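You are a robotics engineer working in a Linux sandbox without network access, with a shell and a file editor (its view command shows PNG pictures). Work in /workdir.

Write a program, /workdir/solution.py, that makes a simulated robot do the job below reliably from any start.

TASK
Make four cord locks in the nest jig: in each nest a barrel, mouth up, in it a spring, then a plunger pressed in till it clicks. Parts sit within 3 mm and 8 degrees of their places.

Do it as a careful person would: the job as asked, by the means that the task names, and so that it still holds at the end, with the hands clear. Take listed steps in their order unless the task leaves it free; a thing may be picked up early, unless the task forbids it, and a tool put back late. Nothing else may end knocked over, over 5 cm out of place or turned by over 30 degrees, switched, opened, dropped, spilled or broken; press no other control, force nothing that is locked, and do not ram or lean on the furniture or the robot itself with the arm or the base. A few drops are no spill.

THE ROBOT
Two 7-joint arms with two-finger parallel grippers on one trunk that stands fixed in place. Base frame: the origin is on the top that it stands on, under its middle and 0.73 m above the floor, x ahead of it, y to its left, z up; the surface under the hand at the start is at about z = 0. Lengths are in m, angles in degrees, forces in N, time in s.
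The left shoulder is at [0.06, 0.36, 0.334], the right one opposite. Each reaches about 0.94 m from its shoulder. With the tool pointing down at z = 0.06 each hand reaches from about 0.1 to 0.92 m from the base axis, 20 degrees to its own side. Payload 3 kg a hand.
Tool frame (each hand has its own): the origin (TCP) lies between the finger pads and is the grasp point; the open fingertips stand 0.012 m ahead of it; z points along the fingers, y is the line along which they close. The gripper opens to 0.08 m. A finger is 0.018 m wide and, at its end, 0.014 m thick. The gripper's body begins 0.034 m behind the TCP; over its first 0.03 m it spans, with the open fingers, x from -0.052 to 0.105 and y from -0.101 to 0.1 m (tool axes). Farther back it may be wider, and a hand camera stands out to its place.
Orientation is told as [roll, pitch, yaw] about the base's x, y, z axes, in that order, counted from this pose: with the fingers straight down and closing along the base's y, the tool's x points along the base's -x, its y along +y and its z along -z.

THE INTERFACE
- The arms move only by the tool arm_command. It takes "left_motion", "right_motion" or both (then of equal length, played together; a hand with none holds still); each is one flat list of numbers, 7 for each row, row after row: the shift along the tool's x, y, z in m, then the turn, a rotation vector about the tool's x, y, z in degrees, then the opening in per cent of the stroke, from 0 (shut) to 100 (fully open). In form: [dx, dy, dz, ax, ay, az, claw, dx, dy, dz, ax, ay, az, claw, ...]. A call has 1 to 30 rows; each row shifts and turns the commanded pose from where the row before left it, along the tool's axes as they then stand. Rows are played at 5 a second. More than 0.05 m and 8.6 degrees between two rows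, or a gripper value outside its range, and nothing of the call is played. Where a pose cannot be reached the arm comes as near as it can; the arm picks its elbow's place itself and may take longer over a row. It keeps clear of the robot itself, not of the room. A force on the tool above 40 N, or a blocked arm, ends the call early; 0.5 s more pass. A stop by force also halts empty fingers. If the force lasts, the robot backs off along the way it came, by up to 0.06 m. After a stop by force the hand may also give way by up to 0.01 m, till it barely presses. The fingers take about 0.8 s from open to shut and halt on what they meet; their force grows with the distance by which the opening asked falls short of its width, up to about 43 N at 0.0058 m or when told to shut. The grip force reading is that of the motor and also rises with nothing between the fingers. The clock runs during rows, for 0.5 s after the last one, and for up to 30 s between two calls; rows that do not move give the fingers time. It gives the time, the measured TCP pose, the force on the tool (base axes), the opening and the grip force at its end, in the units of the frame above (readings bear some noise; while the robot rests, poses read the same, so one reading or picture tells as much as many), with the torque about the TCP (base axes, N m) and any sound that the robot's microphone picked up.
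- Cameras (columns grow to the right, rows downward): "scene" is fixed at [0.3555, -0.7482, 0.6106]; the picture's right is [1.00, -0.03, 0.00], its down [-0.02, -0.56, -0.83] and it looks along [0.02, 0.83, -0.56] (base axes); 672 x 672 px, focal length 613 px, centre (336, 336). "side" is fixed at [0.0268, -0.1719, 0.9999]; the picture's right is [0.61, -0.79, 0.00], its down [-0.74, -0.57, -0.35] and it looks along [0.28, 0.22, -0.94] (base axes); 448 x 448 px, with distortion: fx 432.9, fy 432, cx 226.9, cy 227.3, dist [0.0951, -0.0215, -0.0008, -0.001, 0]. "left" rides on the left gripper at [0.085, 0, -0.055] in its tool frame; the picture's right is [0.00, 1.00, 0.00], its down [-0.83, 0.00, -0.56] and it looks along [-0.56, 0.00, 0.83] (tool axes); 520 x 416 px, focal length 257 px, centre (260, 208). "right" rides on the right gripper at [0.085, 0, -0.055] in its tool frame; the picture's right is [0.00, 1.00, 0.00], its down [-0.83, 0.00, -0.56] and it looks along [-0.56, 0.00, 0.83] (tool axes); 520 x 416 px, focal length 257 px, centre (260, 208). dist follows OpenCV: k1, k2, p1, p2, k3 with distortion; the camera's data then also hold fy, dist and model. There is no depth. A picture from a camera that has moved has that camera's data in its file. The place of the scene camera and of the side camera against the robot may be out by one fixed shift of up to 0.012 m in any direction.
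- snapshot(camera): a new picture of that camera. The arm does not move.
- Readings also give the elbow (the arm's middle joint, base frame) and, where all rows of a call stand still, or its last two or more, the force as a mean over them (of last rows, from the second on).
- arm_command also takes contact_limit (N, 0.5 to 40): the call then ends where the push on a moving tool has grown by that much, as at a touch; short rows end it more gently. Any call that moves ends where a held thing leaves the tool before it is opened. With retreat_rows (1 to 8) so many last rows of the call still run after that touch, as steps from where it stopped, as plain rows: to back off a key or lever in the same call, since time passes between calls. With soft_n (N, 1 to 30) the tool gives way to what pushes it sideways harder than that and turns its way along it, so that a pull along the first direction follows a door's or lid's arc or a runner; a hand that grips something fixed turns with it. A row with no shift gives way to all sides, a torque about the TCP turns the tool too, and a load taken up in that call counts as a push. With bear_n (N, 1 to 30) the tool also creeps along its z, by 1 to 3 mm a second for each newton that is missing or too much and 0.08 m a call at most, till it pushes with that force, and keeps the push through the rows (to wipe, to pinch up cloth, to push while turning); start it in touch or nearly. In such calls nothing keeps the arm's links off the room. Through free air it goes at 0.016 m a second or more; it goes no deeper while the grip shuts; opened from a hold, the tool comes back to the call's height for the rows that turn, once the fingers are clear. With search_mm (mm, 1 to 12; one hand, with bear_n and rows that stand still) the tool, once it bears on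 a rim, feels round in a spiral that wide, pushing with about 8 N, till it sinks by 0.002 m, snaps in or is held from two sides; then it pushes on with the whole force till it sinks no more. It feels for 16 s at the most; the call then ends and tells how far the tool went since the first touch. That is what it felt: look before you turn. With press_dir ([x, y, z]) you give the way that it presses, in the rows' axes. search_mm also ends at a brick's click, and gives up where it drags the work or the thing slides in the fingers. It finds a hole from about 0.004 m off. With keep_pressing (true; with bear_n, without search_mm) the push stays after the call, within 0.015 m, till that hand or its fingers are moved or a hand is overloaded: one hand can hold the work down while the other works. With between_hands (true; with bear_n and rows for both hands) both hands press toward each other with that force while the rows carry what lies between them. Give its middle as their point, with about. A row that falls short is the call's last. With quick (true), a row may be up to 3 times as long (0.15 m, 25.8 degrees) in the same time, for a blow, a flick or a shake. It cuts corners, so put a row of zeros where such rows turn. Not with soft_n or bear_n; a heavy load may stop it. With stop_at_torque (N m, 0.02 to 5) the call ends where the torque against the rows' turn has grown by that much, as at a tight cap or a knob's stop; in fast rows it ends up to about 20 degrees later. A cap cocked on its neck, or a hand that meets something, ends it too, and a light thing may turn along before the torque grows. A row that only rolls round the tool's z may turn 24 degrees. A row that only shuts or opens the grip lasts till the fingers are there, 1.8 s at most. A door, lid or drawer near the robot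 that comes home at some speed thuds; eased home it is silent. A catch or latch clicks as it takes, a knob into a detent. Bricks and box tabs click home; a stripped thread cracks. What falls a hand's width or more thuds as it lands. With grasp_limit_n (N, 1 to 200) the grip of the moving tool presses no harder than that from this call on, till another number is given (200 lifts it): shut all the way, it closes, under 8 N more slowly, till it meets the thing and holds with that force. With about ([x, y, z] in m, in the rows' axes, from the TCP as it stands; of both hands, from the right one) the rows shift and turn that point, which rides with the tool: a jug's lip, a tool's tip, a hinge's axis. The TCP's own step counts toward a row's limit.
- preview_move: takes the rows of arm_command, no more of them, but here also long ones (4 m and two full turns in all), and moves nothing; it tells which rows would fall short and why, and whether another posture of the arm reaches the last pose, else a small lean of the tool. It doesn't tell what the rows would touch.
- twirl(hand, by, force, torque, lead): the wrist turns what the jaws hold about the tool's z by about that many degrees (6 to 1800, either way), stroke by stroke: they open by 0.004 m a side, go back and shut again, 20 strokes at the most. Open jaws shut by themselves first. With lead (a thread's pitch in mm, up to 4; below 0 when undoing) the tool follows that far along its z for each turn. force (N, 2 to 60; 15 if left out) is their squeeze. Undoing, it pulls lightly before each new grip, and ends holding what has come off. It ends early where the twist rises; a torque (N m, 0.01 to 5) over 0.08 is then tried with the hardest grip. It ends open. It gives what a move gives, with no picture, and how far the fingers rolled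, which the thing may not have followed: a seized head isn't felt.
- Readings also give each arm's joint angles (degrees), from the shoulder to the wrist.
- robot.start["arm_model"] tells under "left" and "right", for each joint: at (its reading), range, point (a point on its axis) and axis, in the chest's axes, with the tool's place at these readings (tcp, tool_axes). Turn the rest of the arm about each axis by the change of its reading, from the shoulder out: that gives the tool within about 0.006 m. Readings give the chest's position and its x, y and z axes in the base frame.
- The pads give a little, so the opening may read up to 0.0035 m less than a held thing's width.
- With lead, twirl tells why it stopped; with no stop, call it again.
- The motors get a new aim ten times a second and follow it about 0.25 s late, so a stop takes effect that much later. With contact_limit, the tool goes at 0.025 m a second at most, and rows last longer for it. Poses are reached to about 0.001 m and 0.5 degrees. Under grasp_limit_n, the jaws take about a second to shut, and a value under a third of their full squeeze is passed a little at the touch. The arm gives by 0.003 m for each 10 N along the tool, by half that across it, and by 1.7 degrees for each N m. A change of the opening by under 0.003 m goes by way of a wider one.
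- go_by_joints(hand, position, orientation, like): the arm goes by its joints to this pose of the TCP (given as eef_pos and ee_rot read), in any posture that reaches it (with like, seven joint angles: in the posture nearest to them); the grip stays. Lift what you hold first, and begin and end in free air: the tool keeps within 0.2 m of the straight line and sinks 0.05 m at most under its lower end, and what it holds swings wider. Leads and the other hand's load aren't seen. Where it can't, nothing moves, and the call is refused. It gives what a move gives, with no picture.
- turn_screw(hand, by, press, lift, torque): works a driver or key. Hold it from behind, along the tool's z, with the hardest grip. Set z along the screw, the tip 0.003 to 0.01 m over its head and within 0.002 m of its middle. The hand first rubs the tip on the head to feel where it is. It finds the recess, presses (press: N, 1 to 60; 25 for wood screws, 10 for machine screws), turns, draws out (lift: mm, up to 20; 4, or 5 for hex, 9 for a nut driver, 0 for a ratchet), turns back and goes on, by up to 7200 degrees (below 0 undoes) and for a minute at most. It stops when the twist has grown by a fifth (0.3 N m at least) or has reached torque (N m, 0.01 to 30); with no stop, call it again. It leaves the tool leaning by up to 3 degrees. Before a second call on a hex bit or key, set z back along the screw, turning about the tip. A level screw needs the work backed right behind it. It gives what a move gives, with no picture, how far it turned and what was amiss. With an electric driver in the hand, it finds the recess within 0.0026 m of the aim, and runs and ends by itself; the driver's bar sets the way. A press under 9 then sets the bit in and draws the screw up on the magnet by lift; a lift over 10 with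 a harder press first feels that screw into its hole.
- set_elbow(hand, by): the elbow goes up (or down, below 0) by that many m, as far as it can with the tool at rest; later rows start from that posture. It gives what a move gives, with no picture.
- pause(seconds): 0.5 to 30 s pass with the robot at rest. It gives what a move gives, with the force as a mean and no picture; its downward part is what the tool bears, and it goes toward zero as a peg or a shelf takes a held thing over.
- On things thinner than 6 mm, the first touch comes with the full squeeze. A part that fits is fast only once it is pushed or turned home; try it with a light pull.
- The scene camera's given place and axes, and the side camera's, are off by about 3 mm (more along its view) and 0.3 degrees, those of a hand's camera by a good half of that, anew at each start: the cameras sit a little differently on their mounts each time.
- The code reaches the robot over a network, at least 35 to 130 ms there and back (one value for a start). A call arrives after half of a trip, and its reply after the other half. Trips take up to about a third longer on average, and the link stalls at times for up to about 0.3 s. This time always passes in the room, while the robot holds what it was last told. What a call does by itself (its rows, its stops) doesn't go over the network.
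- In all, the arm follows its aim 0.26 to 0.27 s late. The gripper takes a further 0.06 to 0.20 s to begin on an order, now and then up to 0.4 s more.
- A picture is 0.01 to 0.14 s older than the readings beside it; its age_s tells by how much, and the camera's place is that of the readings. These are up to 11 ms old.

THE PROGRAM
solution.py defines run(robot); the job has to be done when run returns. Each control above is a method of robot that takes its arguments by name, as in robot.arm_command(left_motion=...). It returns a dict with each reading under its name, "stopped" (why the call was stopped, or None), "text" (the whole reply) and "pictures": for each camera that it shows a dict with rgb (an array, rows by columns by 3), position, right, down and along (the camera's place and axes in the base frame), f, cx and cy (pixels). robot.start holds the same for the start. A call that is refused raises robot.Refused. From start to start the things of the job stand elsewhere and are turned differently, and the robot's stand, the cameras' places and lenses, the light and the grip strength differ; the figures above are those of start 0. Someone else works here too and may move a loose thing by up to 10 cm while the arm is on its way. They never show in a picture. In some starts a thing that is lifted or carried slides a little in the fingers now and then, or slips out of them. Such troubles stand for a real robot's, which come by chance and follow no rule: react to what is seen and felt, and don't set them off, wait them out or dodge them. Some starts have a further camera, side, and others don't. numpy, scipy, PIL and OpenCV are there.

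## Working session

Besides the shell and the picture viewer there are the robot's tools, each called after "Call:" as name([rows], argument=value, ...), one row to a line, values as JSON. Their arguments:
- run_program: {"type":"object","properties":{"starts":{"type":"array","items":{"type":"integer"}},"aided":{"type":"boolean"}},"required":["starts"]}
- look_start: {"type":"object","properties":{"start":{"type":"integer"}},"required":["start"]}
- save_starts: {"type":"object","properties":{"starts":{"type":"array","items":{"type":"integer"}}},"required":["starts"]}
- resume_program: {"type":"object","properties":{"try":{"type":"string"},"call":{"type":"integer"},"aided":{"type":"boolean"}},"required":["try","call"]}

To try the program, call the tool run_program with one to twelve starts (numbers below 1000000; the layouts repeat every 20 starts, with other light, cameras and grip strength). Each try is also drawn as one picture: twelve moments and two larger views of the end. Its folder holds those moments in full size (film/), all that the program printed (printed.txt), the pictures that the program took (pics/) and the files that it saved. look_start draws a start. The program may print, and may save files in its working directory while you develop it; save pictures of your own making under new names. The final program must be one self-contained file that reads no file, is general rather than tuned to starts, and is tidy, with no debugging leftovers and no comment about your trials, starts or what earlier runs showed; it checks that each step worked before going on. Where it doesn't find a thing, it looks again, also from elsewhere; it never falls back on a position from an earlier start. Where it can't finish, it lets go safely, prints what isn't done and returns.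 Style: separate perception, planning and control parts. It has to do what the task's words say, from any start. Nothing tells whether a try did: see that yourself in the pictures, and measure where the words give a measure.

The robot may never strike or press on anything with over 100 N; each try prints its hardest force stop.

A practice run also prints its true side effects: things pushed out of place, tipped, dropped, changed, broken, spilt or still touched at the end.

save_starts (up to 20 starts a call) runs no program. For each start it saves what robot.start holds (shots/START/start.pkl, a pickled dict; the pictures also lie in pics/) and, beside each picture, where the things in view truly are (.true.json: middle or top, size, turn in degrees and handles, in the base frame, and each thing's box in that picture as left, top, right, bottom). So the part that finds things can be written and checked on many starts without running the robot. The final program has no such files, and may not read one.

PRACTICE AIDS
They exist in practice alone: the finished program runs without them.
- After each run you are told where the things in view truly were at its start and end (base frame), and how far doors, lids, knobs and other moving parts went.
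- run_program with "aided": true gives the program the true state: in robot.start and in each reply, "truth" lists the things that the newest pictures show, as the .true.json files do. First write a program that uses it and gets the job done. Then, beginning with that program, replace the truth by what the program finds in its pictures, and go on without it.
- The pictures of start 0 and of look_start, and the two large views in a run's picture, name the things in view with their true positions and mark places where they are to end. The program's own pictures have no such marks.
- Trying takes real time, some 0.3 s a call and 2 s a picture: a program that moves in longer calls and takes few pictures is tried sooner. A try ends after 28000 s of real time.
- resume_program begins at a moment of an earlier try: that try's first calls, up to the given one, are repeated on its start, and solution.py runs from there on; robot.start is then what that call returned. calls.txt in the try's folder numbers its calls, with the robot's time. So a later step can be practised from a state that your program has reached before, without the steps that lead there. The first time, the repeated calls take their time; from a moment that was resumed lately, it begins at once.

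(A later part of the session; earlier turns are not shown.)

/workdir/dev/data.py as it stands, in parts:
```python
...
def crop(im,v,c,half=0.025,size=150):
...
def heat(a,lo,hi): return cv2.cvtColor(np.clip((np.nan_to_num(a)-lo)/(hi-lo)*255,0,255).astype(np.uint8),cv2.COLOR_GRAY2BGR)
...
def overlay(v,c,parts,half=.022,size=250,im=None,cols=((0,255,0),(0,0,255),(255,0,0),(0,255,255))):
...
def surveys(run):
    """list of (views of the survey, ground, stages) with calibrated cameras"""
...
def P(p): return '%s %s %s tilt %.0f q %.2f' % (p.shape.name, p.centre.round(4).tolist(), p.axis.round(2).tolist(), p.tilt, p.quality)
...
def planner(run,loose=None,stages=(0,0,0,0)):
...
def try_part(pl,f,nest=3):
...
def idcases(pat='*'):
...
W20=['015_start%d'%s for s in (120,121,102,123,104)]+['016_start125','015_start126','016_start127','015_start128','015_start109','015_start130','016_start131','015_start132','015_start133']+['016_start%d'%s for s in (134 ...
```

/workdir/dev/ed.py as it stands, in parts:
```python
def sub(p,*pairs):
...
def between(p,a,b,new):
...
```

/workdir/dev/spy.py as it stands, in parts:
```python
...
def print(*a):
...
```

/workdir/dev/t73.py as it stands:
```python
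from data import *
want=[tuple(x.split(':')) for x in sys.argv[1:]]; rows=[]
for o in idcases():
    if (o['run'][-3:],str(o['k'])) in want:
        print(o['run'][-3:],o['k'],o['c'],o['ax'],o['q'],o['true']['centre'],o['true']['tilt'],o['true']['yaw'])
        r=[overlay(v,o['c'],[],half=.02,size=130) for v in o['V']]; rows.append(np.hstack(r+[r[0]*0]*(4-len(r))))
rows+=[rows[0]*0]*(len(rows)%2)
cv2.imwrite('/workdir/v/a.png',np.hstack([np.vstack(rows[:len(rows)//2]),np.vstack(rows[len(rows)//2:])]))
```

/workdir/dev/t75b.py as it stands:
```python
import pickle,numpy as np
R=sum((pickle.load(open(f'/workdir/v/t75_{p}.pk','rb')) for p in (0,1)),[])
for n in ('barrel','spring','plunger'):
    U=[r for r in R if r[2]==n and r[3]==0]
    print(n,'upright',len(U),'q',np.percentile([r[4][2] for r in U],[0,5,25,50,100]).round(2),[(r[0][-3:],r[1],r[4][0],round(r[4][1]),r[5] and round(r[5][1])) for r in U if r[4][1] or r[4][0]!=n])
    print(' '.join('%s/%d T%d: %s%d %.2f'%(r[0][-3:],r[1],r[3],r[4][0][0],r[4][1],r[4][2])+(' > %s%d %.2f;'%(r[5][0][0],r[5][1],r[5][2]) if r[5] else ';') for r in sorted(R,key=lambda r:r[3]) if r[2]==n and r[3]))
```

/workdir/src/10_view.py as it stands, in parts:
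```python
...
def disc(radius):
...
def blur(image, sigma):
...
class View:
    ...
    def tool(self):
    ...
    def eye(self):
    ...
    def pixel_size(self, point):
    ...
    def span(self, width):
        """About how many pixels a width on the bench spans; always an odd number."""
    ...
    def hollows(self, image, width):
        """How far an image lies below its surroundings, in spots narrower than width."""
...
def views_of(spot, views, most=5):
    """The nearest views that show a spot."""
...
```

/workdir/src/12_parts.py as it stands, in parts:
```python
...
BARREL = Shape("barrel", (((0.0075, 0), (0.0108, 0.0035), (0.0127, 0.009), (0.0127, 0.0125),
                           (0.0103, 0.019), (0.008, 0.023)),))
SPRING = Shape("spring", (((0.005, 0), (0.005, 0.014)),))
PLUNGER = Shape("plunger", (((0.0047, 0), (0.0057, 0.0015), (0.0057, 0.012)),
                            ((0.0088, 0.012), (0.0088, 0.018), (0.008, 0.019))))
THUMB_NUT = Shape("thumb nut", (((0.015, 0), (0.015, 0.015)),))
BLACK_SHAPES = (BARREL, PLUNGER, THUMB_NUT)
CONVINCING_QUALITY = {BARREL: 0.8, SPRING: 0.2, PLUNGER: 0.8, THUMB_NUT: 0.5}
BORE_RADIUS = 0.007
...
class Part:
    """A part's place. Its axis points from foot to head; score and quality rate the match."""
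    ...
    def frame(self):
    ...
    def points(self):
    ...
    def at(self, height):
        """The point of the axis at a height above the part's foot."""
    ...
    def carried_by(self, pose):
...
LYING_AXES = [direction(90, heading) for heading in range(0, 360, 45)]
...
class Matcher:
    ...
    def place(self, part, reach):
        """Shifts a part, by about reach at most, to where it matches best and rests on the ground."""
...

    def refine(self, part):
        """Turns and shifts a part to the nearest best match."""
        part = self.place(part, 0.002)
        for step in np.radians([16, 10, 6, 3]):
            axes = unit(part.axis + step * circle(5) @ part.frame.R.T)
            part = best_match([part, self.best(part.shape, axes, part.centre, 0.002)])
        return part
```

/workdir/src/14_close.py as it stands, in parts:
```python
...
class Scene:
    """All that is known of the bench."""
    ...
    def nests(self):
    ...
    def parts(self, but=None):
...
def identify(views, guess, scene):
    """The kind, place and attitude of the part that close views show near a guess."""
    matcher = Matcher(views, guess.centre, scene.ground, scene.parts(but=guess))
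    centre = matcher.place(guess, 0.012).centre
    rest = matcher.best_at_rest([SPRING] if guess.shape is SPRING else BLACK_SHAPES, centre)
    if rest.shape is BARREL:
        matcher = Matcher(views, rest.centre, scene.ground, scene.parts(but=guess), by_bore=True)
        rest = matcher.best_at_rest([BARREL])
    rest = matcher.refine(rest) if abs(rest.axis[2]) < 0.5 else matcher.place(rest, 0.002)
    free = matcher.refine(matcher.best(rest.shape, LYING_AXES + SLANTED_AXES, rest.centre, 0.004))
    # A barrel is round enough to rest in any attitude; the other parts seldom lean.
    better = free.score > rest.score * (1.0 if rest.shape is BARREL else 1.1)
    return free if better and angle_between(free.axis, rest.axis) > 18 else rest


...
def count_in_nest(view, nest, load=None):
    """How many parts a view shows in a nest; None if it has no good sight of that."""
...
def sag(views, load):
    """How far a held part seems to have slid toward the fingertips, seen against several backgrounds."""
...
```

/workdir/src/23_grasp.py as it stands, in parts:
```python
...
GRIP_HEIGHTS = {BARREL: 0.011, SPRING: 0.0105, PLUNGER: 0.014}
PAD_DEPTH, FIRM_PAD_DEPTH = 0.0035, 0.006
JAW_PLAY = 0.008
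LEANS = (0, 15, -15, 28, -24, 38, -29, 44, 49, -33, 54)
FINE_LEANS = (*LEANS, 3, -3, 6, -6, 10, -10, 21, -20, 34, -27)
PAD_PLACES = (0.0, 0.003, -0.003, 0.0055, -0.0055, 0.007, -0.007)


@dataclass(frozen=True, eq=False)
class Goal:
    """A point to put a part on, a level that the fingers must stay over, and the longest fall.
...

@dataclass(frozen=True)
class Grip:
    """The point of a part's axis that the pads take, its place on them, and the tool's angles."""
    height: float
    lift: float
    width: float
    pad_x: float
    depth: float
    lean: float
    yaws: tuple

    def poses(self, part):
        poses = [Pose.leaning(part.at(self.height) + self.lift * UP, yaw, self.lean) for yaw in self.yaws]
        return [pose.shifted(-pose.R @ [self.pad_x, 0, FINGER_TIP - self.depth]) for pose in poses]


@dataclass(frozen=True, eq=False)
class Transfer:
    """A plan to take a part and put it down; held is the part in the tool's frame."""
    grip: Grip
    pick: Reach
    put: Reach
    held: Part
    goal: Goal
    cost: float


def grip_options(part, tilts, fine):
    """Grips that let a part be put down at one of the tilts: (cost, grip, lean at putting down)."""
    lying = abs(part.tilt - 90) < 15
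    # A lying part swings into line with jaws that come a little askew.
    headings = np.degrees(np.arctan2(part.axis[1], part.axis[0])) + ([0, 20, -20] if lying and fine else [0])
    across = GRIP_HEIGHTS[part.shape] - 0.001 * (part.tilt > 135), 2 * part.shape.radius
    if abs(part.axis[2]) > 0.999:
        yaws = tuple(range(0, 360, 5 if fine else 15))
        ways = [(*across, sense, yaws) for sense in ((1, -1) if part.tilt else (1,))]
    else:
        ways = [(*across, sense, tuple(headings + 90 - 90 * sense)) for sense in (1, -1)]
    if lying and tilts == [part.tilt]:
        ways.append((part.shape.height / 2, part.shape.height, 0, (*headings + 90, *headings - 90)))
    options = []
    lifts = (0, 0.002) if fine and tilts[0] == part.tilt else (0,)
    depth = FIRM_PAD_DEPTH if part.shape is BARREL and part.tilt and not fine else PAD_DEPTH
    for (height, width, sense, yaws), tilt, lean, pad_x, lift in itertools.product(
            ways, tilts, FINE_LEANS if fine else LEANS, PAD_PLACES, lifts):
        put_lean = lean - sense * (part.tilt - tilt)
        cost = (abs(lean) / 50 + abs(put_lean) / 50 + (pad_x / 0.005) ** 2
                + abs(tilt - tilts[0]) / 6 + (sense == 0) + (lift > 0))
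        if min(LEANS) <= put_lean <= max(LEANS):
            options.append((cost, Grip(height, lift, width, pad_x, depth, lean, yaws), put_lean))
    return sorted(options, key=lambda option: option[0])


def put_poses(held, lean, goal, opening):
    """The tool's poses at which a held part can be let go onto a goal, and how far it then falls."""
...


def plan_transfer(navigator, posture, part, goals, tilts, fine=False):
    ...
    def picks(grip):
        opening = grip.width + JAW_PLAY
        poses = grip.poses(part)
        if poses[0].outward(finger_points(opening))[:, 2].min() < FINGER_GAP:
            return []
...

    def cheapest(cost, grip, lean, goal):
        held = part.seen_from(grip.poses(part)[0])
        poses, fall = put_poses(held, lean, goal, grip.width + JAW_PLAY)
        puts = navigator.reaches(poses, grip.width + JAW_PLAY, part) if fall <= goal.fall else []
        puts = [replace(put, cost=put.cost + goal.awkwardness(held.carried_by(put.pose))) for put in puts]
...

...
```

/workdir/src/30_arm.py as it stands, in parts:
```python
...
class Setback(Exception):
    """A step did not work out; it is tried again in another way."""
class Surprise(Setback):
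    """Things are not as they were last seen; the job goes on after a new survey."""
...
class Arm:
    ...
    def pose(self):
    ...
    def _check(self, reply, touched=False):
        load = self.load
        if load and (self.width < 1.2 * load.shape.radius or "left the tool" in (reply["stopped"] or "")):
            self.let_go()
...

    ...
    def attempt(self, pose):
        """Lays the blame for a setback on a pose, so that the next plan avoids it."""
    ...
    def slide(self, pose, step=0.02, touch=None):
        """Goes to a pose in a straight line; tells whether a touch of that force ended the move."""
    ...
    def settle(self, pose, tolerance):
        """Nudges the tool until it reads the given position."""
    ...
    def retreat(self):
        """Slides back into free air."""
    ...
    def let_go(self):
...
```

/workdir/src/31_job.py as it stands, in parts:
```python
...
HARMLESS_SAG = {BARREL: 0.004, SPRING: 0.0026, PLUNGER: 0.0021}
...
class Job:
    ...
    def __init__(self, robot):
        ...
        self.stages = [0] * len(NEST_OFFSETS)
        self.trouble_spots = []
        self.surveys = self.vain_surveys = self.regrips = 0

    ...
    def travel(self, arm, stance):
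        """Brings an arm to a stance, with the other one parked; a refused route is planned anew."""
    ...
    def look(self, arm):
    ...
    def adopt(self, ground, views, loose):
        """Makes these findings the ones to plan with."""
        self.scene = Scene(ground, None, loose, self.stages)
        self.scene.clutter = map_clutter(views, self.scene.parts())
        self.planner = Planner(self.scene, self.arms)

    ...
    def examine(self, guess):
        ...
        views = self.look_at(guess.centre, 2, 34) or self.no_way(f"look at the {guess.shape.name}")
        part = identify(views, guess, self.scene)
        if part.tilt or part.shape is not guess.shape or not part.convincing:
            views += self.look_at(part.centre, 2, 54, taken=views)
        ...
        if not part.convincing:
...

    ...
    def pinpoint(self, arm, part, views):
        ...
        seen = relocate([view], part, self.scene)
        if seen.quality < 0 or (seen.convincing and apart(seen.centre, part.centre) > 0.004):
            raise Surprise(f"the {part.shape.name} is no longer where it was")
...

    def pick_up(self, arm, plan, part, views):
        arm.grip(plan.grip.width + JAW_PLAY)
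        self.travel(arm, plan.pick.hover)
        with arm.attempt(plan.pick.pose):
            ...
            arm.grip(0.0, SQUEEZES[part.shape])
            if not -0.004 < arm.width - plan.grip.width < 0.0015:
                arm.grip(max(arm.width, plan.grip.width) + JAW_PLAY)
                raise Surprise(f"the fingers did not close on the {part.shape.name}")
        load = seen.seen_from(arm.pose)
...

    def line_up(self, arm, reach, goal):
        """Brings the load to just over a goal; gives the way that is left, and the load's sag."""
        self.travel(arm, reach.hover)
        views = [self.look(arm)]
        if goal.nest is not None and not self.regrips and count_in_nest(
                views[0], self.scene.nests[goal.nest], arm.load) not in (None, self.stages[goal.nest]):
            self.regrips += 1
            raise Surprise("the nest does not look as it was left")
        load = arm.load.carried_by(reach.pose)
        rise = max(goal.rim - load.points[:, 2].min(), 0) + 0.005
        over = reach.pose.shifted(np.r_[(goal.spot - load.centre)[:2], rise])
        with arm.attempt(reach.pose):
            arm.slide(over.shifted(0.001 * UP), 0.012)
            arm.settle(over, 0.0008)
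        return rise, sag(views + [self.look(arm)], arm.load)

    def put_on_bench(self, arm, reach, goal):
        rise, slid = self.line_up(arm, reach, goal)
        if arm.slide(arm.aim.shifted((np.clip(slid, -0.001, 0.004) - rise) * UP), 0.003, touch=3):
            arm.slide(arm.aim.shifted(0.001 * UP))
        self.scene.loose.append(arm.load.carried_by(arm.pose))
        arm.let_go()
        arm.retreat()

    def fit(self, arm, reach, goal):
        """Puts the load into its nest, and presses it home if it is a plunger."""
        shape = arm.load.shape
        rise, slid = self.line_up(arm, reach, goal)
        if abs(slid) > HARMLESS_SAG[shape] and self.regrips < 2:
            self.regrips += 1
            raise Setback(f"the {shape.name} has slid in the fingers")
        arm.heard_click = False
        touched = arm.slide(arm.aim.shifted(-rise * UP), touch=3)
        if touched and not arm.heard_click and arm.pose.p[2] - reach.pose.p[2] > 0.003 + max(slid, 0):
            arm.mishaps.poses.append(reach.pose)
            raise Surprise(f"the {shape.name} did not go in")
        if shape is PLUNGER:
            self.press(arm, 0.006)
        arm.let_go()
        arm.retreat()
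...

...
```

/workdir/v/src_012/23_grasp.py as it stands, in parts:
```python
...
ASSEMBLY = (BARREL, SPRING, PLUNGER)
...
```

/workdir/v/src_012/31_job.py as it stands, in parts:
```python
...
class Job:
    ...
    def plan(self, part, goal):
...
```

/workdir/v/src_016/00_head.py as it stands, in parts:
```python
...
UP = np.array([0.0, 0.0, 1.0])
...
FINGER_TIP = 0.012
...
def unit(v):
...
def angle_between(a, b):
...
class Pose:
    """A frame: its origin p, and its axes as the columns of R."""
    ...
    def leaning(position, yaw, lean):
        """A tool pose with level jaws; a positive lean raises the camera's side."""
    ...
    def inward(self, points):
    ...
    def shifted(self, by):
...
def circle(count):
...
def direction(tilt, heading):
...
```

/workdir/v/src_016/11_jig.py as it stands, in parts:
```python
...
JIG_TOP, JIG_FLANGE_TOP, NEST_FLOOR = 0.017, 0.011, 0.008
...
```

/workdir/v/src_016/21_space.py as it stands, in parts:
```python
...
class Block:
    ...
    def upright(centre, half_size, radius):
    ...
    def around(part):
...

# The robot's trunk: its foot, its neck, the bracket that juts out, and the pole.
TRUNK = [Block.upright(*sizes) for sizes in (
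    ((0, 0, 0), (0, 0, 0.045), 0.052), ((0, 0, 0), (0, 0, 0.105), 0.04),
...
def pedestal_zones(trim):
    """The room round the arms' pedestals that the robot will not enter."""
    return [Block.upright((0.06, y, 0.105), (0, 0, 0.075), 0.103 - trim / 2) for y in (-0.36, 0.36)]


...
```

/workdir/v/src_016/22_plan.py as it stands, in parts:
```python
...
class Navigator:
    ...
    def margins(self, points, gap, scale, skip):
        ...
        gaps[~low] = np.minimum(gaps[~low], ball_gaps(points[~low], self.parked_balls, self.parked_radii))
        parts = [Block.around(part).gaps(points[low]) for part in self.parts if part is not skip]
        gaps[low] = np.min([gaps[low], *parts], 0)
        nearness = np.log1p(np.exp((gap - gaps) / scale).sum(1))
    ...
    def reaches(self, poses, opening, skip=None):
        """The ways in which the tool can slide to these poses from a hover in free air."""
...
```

```bash
cd /workdir/dev; python3 t73.py 132:139 150:159 ; cat > t84.py <<'E'
from data import *
rows=[]
for o in idcases('018*'):
    if (o['run'][-3:],o['k']) in (('115',122),('133',205),('132',192)):
        r=[]
        for v in o['V'][:2]:
            cold = v.hollows(-v.coldness, 0.02); dim = v.hollows(np.log(blur(v.picture["rgb"][..., 2], 1.0) + 4), 0.03)
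            gl=blur(cv2.morphologyEx(np.log(v.grey + 30), cv2.MORPH_TOPHAT, disc(2)),v.span(0.012) / 10)
            r+=[overlay(v,o['c'],[o['part']],half=.02,size=130,im=crop(x,v,o['c'],.02,130)) for x in (heat(cold,0,.17),heat(dim,0,1),heat(gl,0,.1),heat(v.wire,-1,1))]
        rows.append(np.hstack(r))
cv2.imwrite('/workdir/v/a.png',np.vstack([cv2.imread('/workdir/v/a.png')]+rows))
E
python3 t84.py
```

```text
132 139 [0.3865 0.3412 0.0127] [ 0.506  0.861 -0.056] 1.5 [0.386, 0.341, 0.012] 90 150.0
150 159 [0.4348 0.3701 0.0134] [ 0.539 -0.573  0.618] 1.65 [0.434, 0.371, 0.013] 64 59.0
```

View /workdir/v/a.png

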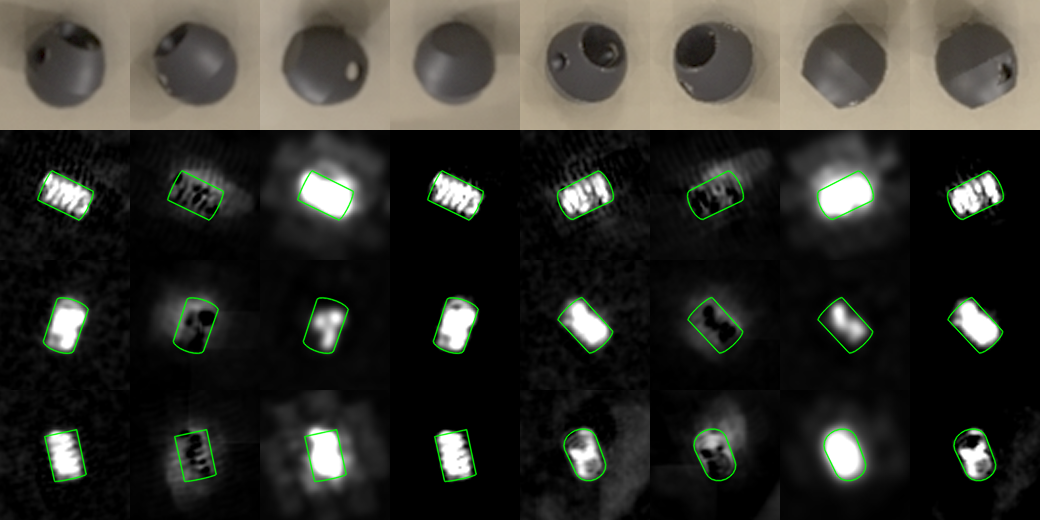

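```bash
cd /workdir && cat > /tmp/e.py <<'E'
import sys; sys.path.insert(0,'/workdir/dev')
from ed import *
sub('12_parts.py',("SPRING: 0.2, PLUNGER","SPRING: 0.0, PLUNGER"),
("""    def refine(self, part):
        \"\"\"Turns and shifts a part to the nearest best match.\"\"\"
""","""    def refine(self, part, level=False):
        \"\"\"Turns and shifts a part to the nearest best match; its axis may be kept level.\"\"\"
"""),
("axes = unit(part.axis + step * circle(5) @ part.frame.R.T)","axes = unit((part.axis + step * circle(5) @ part.frame.R.T) * [1, 1, not level])"))
sub('14_close.py',("    rest = matcher.refine(rest) if abs(rest.axis[2]) < 0.5 else matcher.place(rest, 0.002)\n","    rest = matcher.refine(rest, rest.shape is SPRING) if rest.tilt == 90 else matcher.place(rest, 0.002)\n"))
sub('31_job.py',("if seen.quality < 0 or","if seen.quality < -0.4 or"))
E
python3 /tmp/e.py; dev/ctx.sh 018_start132 "shot 181" 1 1 6;  cd dev; cat > t85.py <<'E'
from data import *
print([Part(SPRING,UP,a).tilt==90 for a in LYING_AXES])
for o in idcases():
    if len(o['V'])==1:
        SV=[s for s in surveys(o['run']) if s[3][0]['n']<1e9][0][0][:26]
        g=o['part']; sc=Scene(o['G'],None,[g],[0]*4); far=views_of(o['c'],SV,3)
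        print(o['run'],o['k'],o['true']['centre'],[round(v.pixel_size(o['c'])*1e3,1) for v in o['V']+far],[round(angle_between(unit(v.eye.p-o['c']),UP)) for v in o['V']+far]); print('  ',P(identify(o['V'],g,sc)),'\n  ',P(identify(o['V']+far,g,sc)))
E
python3 mkid.py 015_start132 015_start133 015_start109 015_start128 >/dev/null; python3 t85.py | sed 's/np.float..(\([0-9.-]*\))/\1/g'
```

```text
 . 560 t891 l 6 x [36.5 0. 59.7] -> [487.0 387.0 21.6] [0.2 -31.6 -135.0] F [0.6 -0.4 0.0] w 9.0 
 . 561 shot 181 left
sag spring 2.5
 . 562 t892 l 1 x [1.3 0. 2.1] T3 -> [487.0 387.3 20.4] [0.3 -31.6 -135.0] F [0.6 0.3 -0.2] w 9.0 
RELEASE
 . 563 t893 l 1 x [0. 0. 0.] -> [487.0 387.3 20.3] [0.3 -31.6 -135.0] F [0.8 0.6 -0.5] w 17.0 
 . 564 t895 l 7 x [-37.8 -0. -61.8] -> [486.1 387.3 92.0] [0.2 -31.5 -135.0] F [-0.4 1.0 -1.2] w 17.0 
 . 565 t897 l J [ 4 0 -4 0 2 0 -2] -> [481.5 381.9 91.7] [0.0 -0.1 -120.0] F [0.2 1.1 -0.2] w 17.0 
[np.True_, np.True_, np.True_, np.True_, np.True_, np.True_, np.True_, np.True_]
015_start133 104 [0.054, -0.122, 0.003] [0.8, 1.4, 1.5, 1.5] [53, 28, 33, 37]
   spring [0.0538, -0.1224, 0.007] [0.0, 0.0, 1.0] tilt 0 q 0.70 
   spring [0.0538, -0.1228, 0.007] [0.0, 0.0, 1.0] tilt 0 q 0.80
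016_start134 147 [0.06, -0.072, 0.01] [0.9, 1.1, 1.4, 1.4] [58, 54, 30, 30]
   plunger [0.0614, -0.0723, 0.0095] [0.0, 0.0, 1.0] tilt 0 q 1.71 
   plunger [0.0615, -0.0729, 0.0095] [0.0, 0.0, 1.0] tilt 0 q 1.30
017_start119 400 [0.634, 0.194, 0.013] [0.8, 1.6, 1.6, 1.8] [55, 10, 16, 32]
   barrel [0.6339, 0.1929, 0.0132] [-0.75, 0.5, 0.43] tilt 64 q 2.19 
   plunger [0.6404, 0.1817, 0.0087] [-0.99, -0.11, 0.03] tilt 89 q -0.11
017_start119 487 [0.634, 0.194, 0.013] [0.8, 1.6, 1.6, 1.8] [54, 10, 16, 32]
   barrel [0.6338, 0.1927, 0.0132] [-0.75, 0.5, 0.43] tilt 64 q 2.13 
   plunger [0.6416, 0.1802, 0.0087] [-0.95, 0.31, 0.05] tilt 87 q 0.01
017_start119 578 [0.634, 0.194, 0.013] [0.8, 1.6, 1.6, 1.8] [54, 10, 16, 32]
   barrel [0.6338, 0.1927, 0.0132] [-0.75, 0.5, 0.43] tilt 64 q 2.18 
   plunger [0.6404, 0.1816, 0.0087] [-0.99, -0.11, 0.03] tilt 89 q -0.11
018_start119 187 [0.084, -0.215, 0.01] [1.2, 1.3, 1.5, 1.6] [53, 24, 38, 41]
   plunger [0.085, -0.2147, 0.0095] [0.0, 0.0, 1.0] tilt 0 q 1.50 
   plunger [0.0848, -0.2161, 0.0095] [0.0, 0.0, 1.0] tilt 0 q 1.44
018_start132 214 [0.061, -0.211, 0.01] [1.2, 1.4, 1.6, 1.6] [55, 27, 40, 43]
   plunger [0.0621, -0.2108, 0.0116] [-0.68, -0.6, -0.42] tilt 115 q 1.69 
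   plunger [0.0612, -0.2107, 0.0095] [0.0, 0.0, 1.0] tilt 0 q 1.25
018_start133 118 [0.054, -0.122, 0.003] [0.8, 1.4, 1.5, 1.5] [54, 28, 34, 37]
   spring [0.0538, -0.1226, 0.007] [0.0, 0.0, 1.0] tilt 0 q 0.68 
   spring [0.0536, -0.1225, 0.007] [0.0, 0.0, 1.0] tilt 0 q 0.79
```

```bash
cd /workdir && cat > /tmp/e.py <<'E'
import sys; sys.path.insert(0,'/workdir/dev')
from ed import *
between('21_space.py','@dataclass(frozen=True, eq=False)\nclass Block:',"# The robot's trunk",'''def part_gaps(part, points):
    """About how far points lie from a part."""
    radii, heights = np.vstack(part.shape.pieces).T
    x, y, z = (part.frame.inward(points) + part.shape.height / 2 * UP).T
    return np.hypot(np.maximum(np.hypot(x, y) - np.interp(z, heights, radii), 0),
                    z - z.clip(0, part.shape.height))


@dataclass(frozen=True)
class Block:
    """An upright box grown sideways by a radius; a cylinder if the box has no width."""
    centre: tuple
    half_size: tuple
    radius: float

    def gaps(self, points):
        x, y, z = np.moveaxis(np.maximum(np.abs(points - self.centre) - self.half_size, 0), -1, 0)
        return np.hypot(np.maximum(np.hypot(x, y) - self.radius, 0), z)


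''')
sub('21_space.py',("[Block.upright(*sizes)","[Block(*sizes)"),("[Block.upright((0.06","[Block((0.06"))
sub('22_plan.py',("""        parts = [Block.around(part).gaps(points[low]) for part in self.parts if part is not skip]
""","""        parts = [part_gaps(part, points[low]) + self.space.trim / 10
                 for part in self.parts if part is not skip]
"""))
sub('23_grasp.py',("PAD_PLACES = (0.0, 0.003, -0.003, 0.0055, -0.0055, 0.007, -0.007)\n","PAD_PLACES = (0.0, 0.003, -0.003, 0.0055, -0.0055, 0.007, -0.007)\nFINE_PAD_PLACES = tuple(0.001 * np.arange(-7, 8))\n"))
between('23_grasp.py','@dataclass(frozen=True)\nclass Grip:','@dataclass(frozen=True, eq=False)\nclass Transfer','''@dataclass(frozen=True)
class Pinch:
    """How the jaws meet a part: at which height of its axis, how wide, and at which yaws of the tool.

    sense tells which way the part's tilt changes with the tool's lean; it is 0 if it can't be turned.
    """
    height: float
    narrowest: float
    widest: float
    opening: float
    yaws: tuple
    sense: int


@dataclass(frozen=True)
class Grip:
    """A pinch with the tool's lean, its place on the pads, and how far it is raised off the axis."""
    pinch: Pinch
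    lean: float
    pad_x: float
    depth: float
    lift: float

    def poses(self, part):
        spot = part.at(self.pinch.height) + self.lift * UP
        poses = [Pose.leaning(spot, yaw, self.lean) for yaw in self.pinch.yaws]
        return [pose.shifted(-pose.R @ [self.pad_x, 0, FINGER_TIP - self.depth]) for pose in poses]


''')
between('23_grasp.py','def grip_options(','def put_poses(','''def square_pinches(part, fine):
    """The pinches across a part's axis; a lying part swings into line with jaws a little askew."""
    width = 2 * part.shape.radius
    height = GRIP_HEIGHTS[part.shape] - 0.001 * (part.tilt > 135)
    heading = np.degrees(np.arctan2(part.axis[1], part.axis[0]))
    skews = (0, 20, -20) if fine and abs(part.tilt - 90) < 15 else (0,)
    for sense in (1, -1) if part.tilt else (1,):
        yaws = (range(0, 360, 5 if fine else 15) if part.tilt in (0, 180)
                else [heading + skew + 90 - 90 * sense for skew in skews])
        yield Pinch(height, width - 0.004, width + 0.0015, width + JAW_PLAY, tuple(yaws), sense)


def loose_pinch(part):
    """A pinch from any side, which is good enough to carry a part to a better place."""
    width = 2 * np.linalg.norm(part.points - part.centre, axis=1).max()
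    return Pinch(part.shape.height / 2, part.shape.radius, width, width + JAW_PLAY / 2,
                 tuple(range(0, 360, 10)), 0)


def grip_options(part, tilts, fine):
    """Grips that let a part be put down at one of the tilts: (cost, grip, lean at putting down)."""
    depth = FIRM_PAD_DEPTH if part.shape is BARREL and part.tilt and not fine else PAD_DEPTH
    lifts = (0, 0.002) if fine and tilts[0] == part.tilt else (0,)
    choices = [(square_pinches(part, fine), FINE_LEANS if fine else LEANS, PAD_PLACES)]
    if fine and 0 < part.tilt < 180 and tilts == [part.tilt]:
        choices.append(([loose_pinch(part)], LEANS, FINE_PAD_PLACES))
    grips = [Grip(*values) for choice in choices for values in itertools.product(*choice, [depth], lifts)]
    options = []
    for grip, tilt in itertools.product(grips, tilts):
        put_lean = grip.lean - grip.pinch.sense * (part.tilt - tilt)
        cost = (abs(grip.lean) / 50 + abs(put_lean) / 50 + (grip.pad_x / 0.005) ** 2
                + abs(tilt - tilts[0]) / 6 + (grip.pinch.sense == 0) + (grip.lift > 0))
        if min(LEANS) <= put_lean <= max(LEANS):
            options.append((cost, grip, put_lean))
    return sorted(options, key=lambda option: option[0])


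''')
sub('23_grasp.py',("        opening = grip.width + JAW_PLAY\n        poses = grip.poses(part)\n","        poses, opening = grip.poses(part), grip.pinch.opening\n"),
("put_poses(held, lean, goal, grip.width + JAW_PLAY)","put_poses(held, lean, goal, grip.pinch.opening)"),
("navigator.reaches(poses, grip.width + JAW_PLAY, part)","navigator.reaches(poses, grip.pinch.opening, part)"))
sub('30_arm.py',("self.width < 1.2 * load.shape.radius","self.width < 1.1 * load.shape.radius"))
sub('31_job.py',("        arm.grip(plan.grip.width + JAW_PLAY)\n","        pinch = plan.grip.pinch\n        arm.grip(pinch.opening)\n"),
("""            if not -0.004 < arm.width - plan.grip.width < 0.0015:
                arm.grip(max(arm.width, plan.grip.width) + JAW_PLAY)
""","""            if not pinch.narrowest < arm.width < pinch.widest:
                arm.grip(pinch.opening)
"""),
("        self.trouble_spots = []\n","        self.survey_views, self.trouble_spots = [], []\n"),
("        self.scene = Scene(ground, None, loose, self.stages)\n","        self.survey_views = views\n        self.scene = Scene(ground, None, loose, self.stages)\n"),
("""            part = identify(views, guess, self.scene)
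        if not part.convincing:""","""            far = views_of(guess.centre, self.survey_views, 3) if len(views) == 1 else []
            part = identify(views + far, guess, self.scene)
        if not part.convincing:"""))
between('31_job.py','    def line_up(','        arm.heard_click = False\n        touched','''    def line_up(self, arm, reach, goal):
        """Brings the load from the hover to just over a goal; gives the way that is left."""
        load = arm.load.carried_by(reach.pose)
        rise = max(goal.rim - load.points[:, 2].min(), 0) + 0.005
        over = reach.pose.shifted(np.r_[(goal.spot - load.centre)[:2], rise])
        with arm.attempt(reach.pose):
            arm.slide(over.shifted(0.001 * UP), 0.012)
            arm.settle(over, 0.0008)
        return rise

    def put_on_bench(self, arm, reach, goal):
        self.travel(arm, reach.hover)
        rise = self.line_up(arm, reach, goal)
        if arm.slide(arm.aim.shifted(-(rise + 0.0005) * UP), 0.001, touch=3):
            arm.slide(arm.aim.shifted(0.0008 * UP))
        self.scene.loose.append(arm.load.carried_by(arm.pose))
        arm.let_go()
        arm.retreat()

    def approach_nest(self, arm, reach, goal):
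        """Lines the load up over its nest, and checks both on the way; gives the way that is left."""
        self.travel(arm, reach.hover)
        views = [self.look(arm)]
        count = count_in_nest(views[0], self.scene.nests[goal.nest], arm.load)
        if count not in (None, self.stages[goal.nest]) and not self.regrips:
            self.regrips += 1
            raise Surprise("the nest does not look as it was left")
        rise = self.line_up(arm, reach, goal)
        slid = sag(views + [self.look(arm)], arm.load)
        if abs(slid) > HARMLESS_SAG[arm.load.shape] and self.regrips < 2:
            self.regrips += 1
            raise Setback(f"the {arm.load.shape.name} has slid in the fingers")
        return rise, slid

    def fit(self, arm, reach, goal):
        """Puts the load into its nest, and presses it home if it is a plunger."""
        shape = arm.load.shape
        rise, slid = self.approach_nest(arm, reach, goal)
''')
sub('31_job.py',("and checks both on the way; gives the way that is left.","and checks both; gives the way that is left, and the sag."))
E
python3 /tmp/e.py; cd dev; cat > t86.py <<'E'
"""parts resting on the jig top among four barrels: is there a plan?"""
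from data import *
rng=np.random.default_rng(int(sys.argv[1]))
for i in range(int(sys.argv[2])):
    run=W20[rng.integers(20)]; sh=[SPRING,PLUNGER][i%2]; k=ASSEMBLY.index(sh); n=rng.integers(4)
    pl=planner(run,stages=[k+1+(k==2)]*n+[k]*(4-n)); pl.scene.loose=[f for f in pl.scene.loose if f.shape is THUMB_NUT or (ASSEMBLY.index(f.shape)>=k and rng.random()<.6)]
    while True:
        tilt=rng.choice([0,90,90,90]) if sh is SPRING else rng.choice([0,180,73,73,73]); ax=UP if tilt==0 else -UP if tilt==180 else direction(tilt,rng.uniform(0,360))
        d=np.array([rng.uniform(-.026,.026),rng.uniform(-.0225,.0225),0]); f=Part(sh,pl.scene.nests[n]+d,ax,1,1); f=replace(f,centre=f.centre+(JIG_TOP-f.points[:,2].min())*UP)
        if min(part_gaps(p,np.vstack([f.points,f.centre])).min() for p in pl.scene.parts())>.0003: break
    pl.scene.loose.append(f); print(run[-3:],(d[:2]*1e3).round(),try_part(pl,f,n)[1],flush=True)
E
(python3 t86.py 0 14 > /tmp/a & python3 t86.py 1 14 > /tmp/b; wait); cat /tmp/a /tmp/b | sed 's/\[ *0\.[0-9. -]*\] //'
```

```text
137 [-26.  16.] s 90 l c2.4 l0/0 x-3 h0.09 nest None r2,1 v2,2 9s
138 [23. -6.] p 73 l c3.4 l-24/49 x0 h0.09 nest None r2,2 v2,2 7s
133 [-14.  17.] s 90 l c4.5 l-15/-15 x6 h0.09 nest None r2,3 v2,2 18s
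116 [-23.  -4.] p 0 r c3.2 l15/15 x0 h0.09 nest 0 r2,1 v2,1 5s
119 [-3. 20.] s 90 l c2.8 l0/0 x0 h0.09 nest None r2,3 v2,2 14s
132 [ 22. -17.] p 73 l c6.9 l-15/53 x-7 h0.09 nest None r2,3 v2,2 6s
102 [ 22. -11.] s 90 r c8.8 l38/38 x-7 h0.09 nest None r2,1 v2,2 6s
128 [-25.  10.] p 0 r c1.5 l0/0 x0 h0.09 nest 2 r2,1 v2,2 6s
132 [24.  3.] s 0 l c2.8 l0/0 x0 h0.09 nest 1 r2,1 v2,2 4s
115 [-18.  -4.] p 0 l c1.7 l0/0 x0 h0.09 nest 1 r2,1 v2,2 6s
116 [ 23. -17.] s 90 r c8.7 l54/-31 x-7 h0.09 nest None r1,2 v2,2 7s
120 [20. 14.] p 180 l c4.9 l-33/51 x-3 h0.09 nest None r2,2 v2,2 8s
125 [21.  3.] s 90 l c3.0 l0/0 x0 h0.09 nest None r2,3 v2,2 30s
123 [  4. -22.] p 73 l c2.8 l0/0 x0 h0.09 nest None r2,3 v2,2 21s
109 [24. 10.] s 90 l c2.0 l0/0 x0 h0.09 nest None r1,3 v2,2 10s
125 [ 6. 19.] p 0 l c2.2 l0/0 x0 h0.09 nest 2 r2,1 v2,2 4s
128 [-16. -19.] s 90 l c4.2 l0/0 x7 h0.09 nest None r2,3 v2,2 8s
123 [ 24. -16.] p 73 l c3.7 l44/-29 x0 h0.09 nest None r2,3 v2,2 8s
120 [ 17. -20.] s 90 l c5.6 l15/15 x0 h0.09 nest None r2,2 v2,2 21s
115 [-26. -11.] p 73 l c5.4 l49/-24 x-3 h0.09 nest None r1,3 v2,2 6s
123 [-22. -11.] s 0 r c2.9 l0/0 x0 h0.09 nest 2 r1,1 v2,2 5s
138 [-22.  -1.] p 73 l c3.6 l44/-29 x0 h0.09 nest None r1,3 v2,2 7s
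133 [ 12. -14.] s 90 l c5.8 l15/15 x-6 h0.09 nest None r2,3 v2,2 23s
116 [ 23. -13.] p 73 l c5.3 l-33/-33 x7 h0.09 nest None r2,2 v2,2 9s
126 [ 21. -22.] s 90 l c2.4 l0/0 x-3 h0.09 nest None r2,3 v2,2 22s
128 [-25.  -2.] p 73 l c2.9 l0/0 x0 h0.09 nest None r1,2 v2,2 22s
127 [-22.  21.] s 90 l c2.9 l0/0 x-1 h0.09 nest None r1,2 v2,2 14s
115 [-19.  10.] p 0 l c1.6 l0/0 x0 h0.09 nest 1 r1,1 v2,2 2s
```

```bash
cd /workdir && cp -r src v/src_019 && cat src/*.py dev/spy.py dev/mess.py > solution.py && python3 -c "import solution" && cd dev && (python3 t75.py 0 & python3 t75.py 1; wait); python3 t75b.py | awk 'NR!=2' | cut -c1-900
```

```text
barrel upright 118 q [0.99 1.49 2.1  2.21 2.6 ] [('115', 130, 'barrel', 69, 94), ('121', 142, 'barrel', 97, 107), ('123', 77, 'barrel', 72, 81), ('104', 131, 'plunger', 0, 72), ('109', 163, 'barrel', 93, 99), ('119', 105, 'barrel', 95, 95), ('150', 183, 'barrel', 90, 93)]
spring upright 29 q [0.42 0.5  0.73 0.79 0.91] []
115/159 T90: s90 0.48 > s90 0.37; 132/192 T90: s90 0.46 > s90 0.33; 133/205 T91: s90 0.13 > s90 0.08; 150/230 T91: s90 0.56 > s90 0.45; 150/322 T91: s90 0.47 > s90 0.45; 123/286 T91: s90 0.18 > s127 -0.07; 133/296 T91: s125 0.26 > s90 0.10; 150/200 T91: s90 0.48 > s90 0.51; 150/276 T91: s90 0.48 > s90 0.40; 150/368 T91: s90 0.54 > s90 0.45; 115/122 T92: s90 0.36 > s90 0.17; 132/185 T92: s90 0.48 > s90 0.40; 115/152 T92: s90 0.34 > s90 0.29; 131/127 T180: s0 0.79;
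plunger upright 22 q [1.53 1.64 1.66 1.69 1.87] [('132', 214, 'plunger', 115, None)]
117/29 T30: p22 1.60 > p25 1.44; 117/29 T30: p22 1.59 > p24 1.39; 137/29 T30: p22 1.63 > p24 1.50; 125/138 T72: p73 1.63 > p73 1.61; 127/169 T72: p68 1.64 > p73 1.67; 134/125 T72: p77 1.64 > p74 1.68; 121/131 T73: p140 1.74 > p69 1.65; 121/207 T73: p69 1.47 > p69 1.49; 121/299 T73: p140 1.69 > p71 1.53; 121/161 T73: p67 1.75 > p72 1.57; 121/253 T73: p68 1.68 > p71 1.59; 121/345 T73: p74 1.67 > p73 1.69; 138/100 T90: p85 1.60 > p85 1.67; 134/118 T180: p180 1.87 > p180 1.76; 125/131 T180: p180 2.47 > p180 1.95;
```

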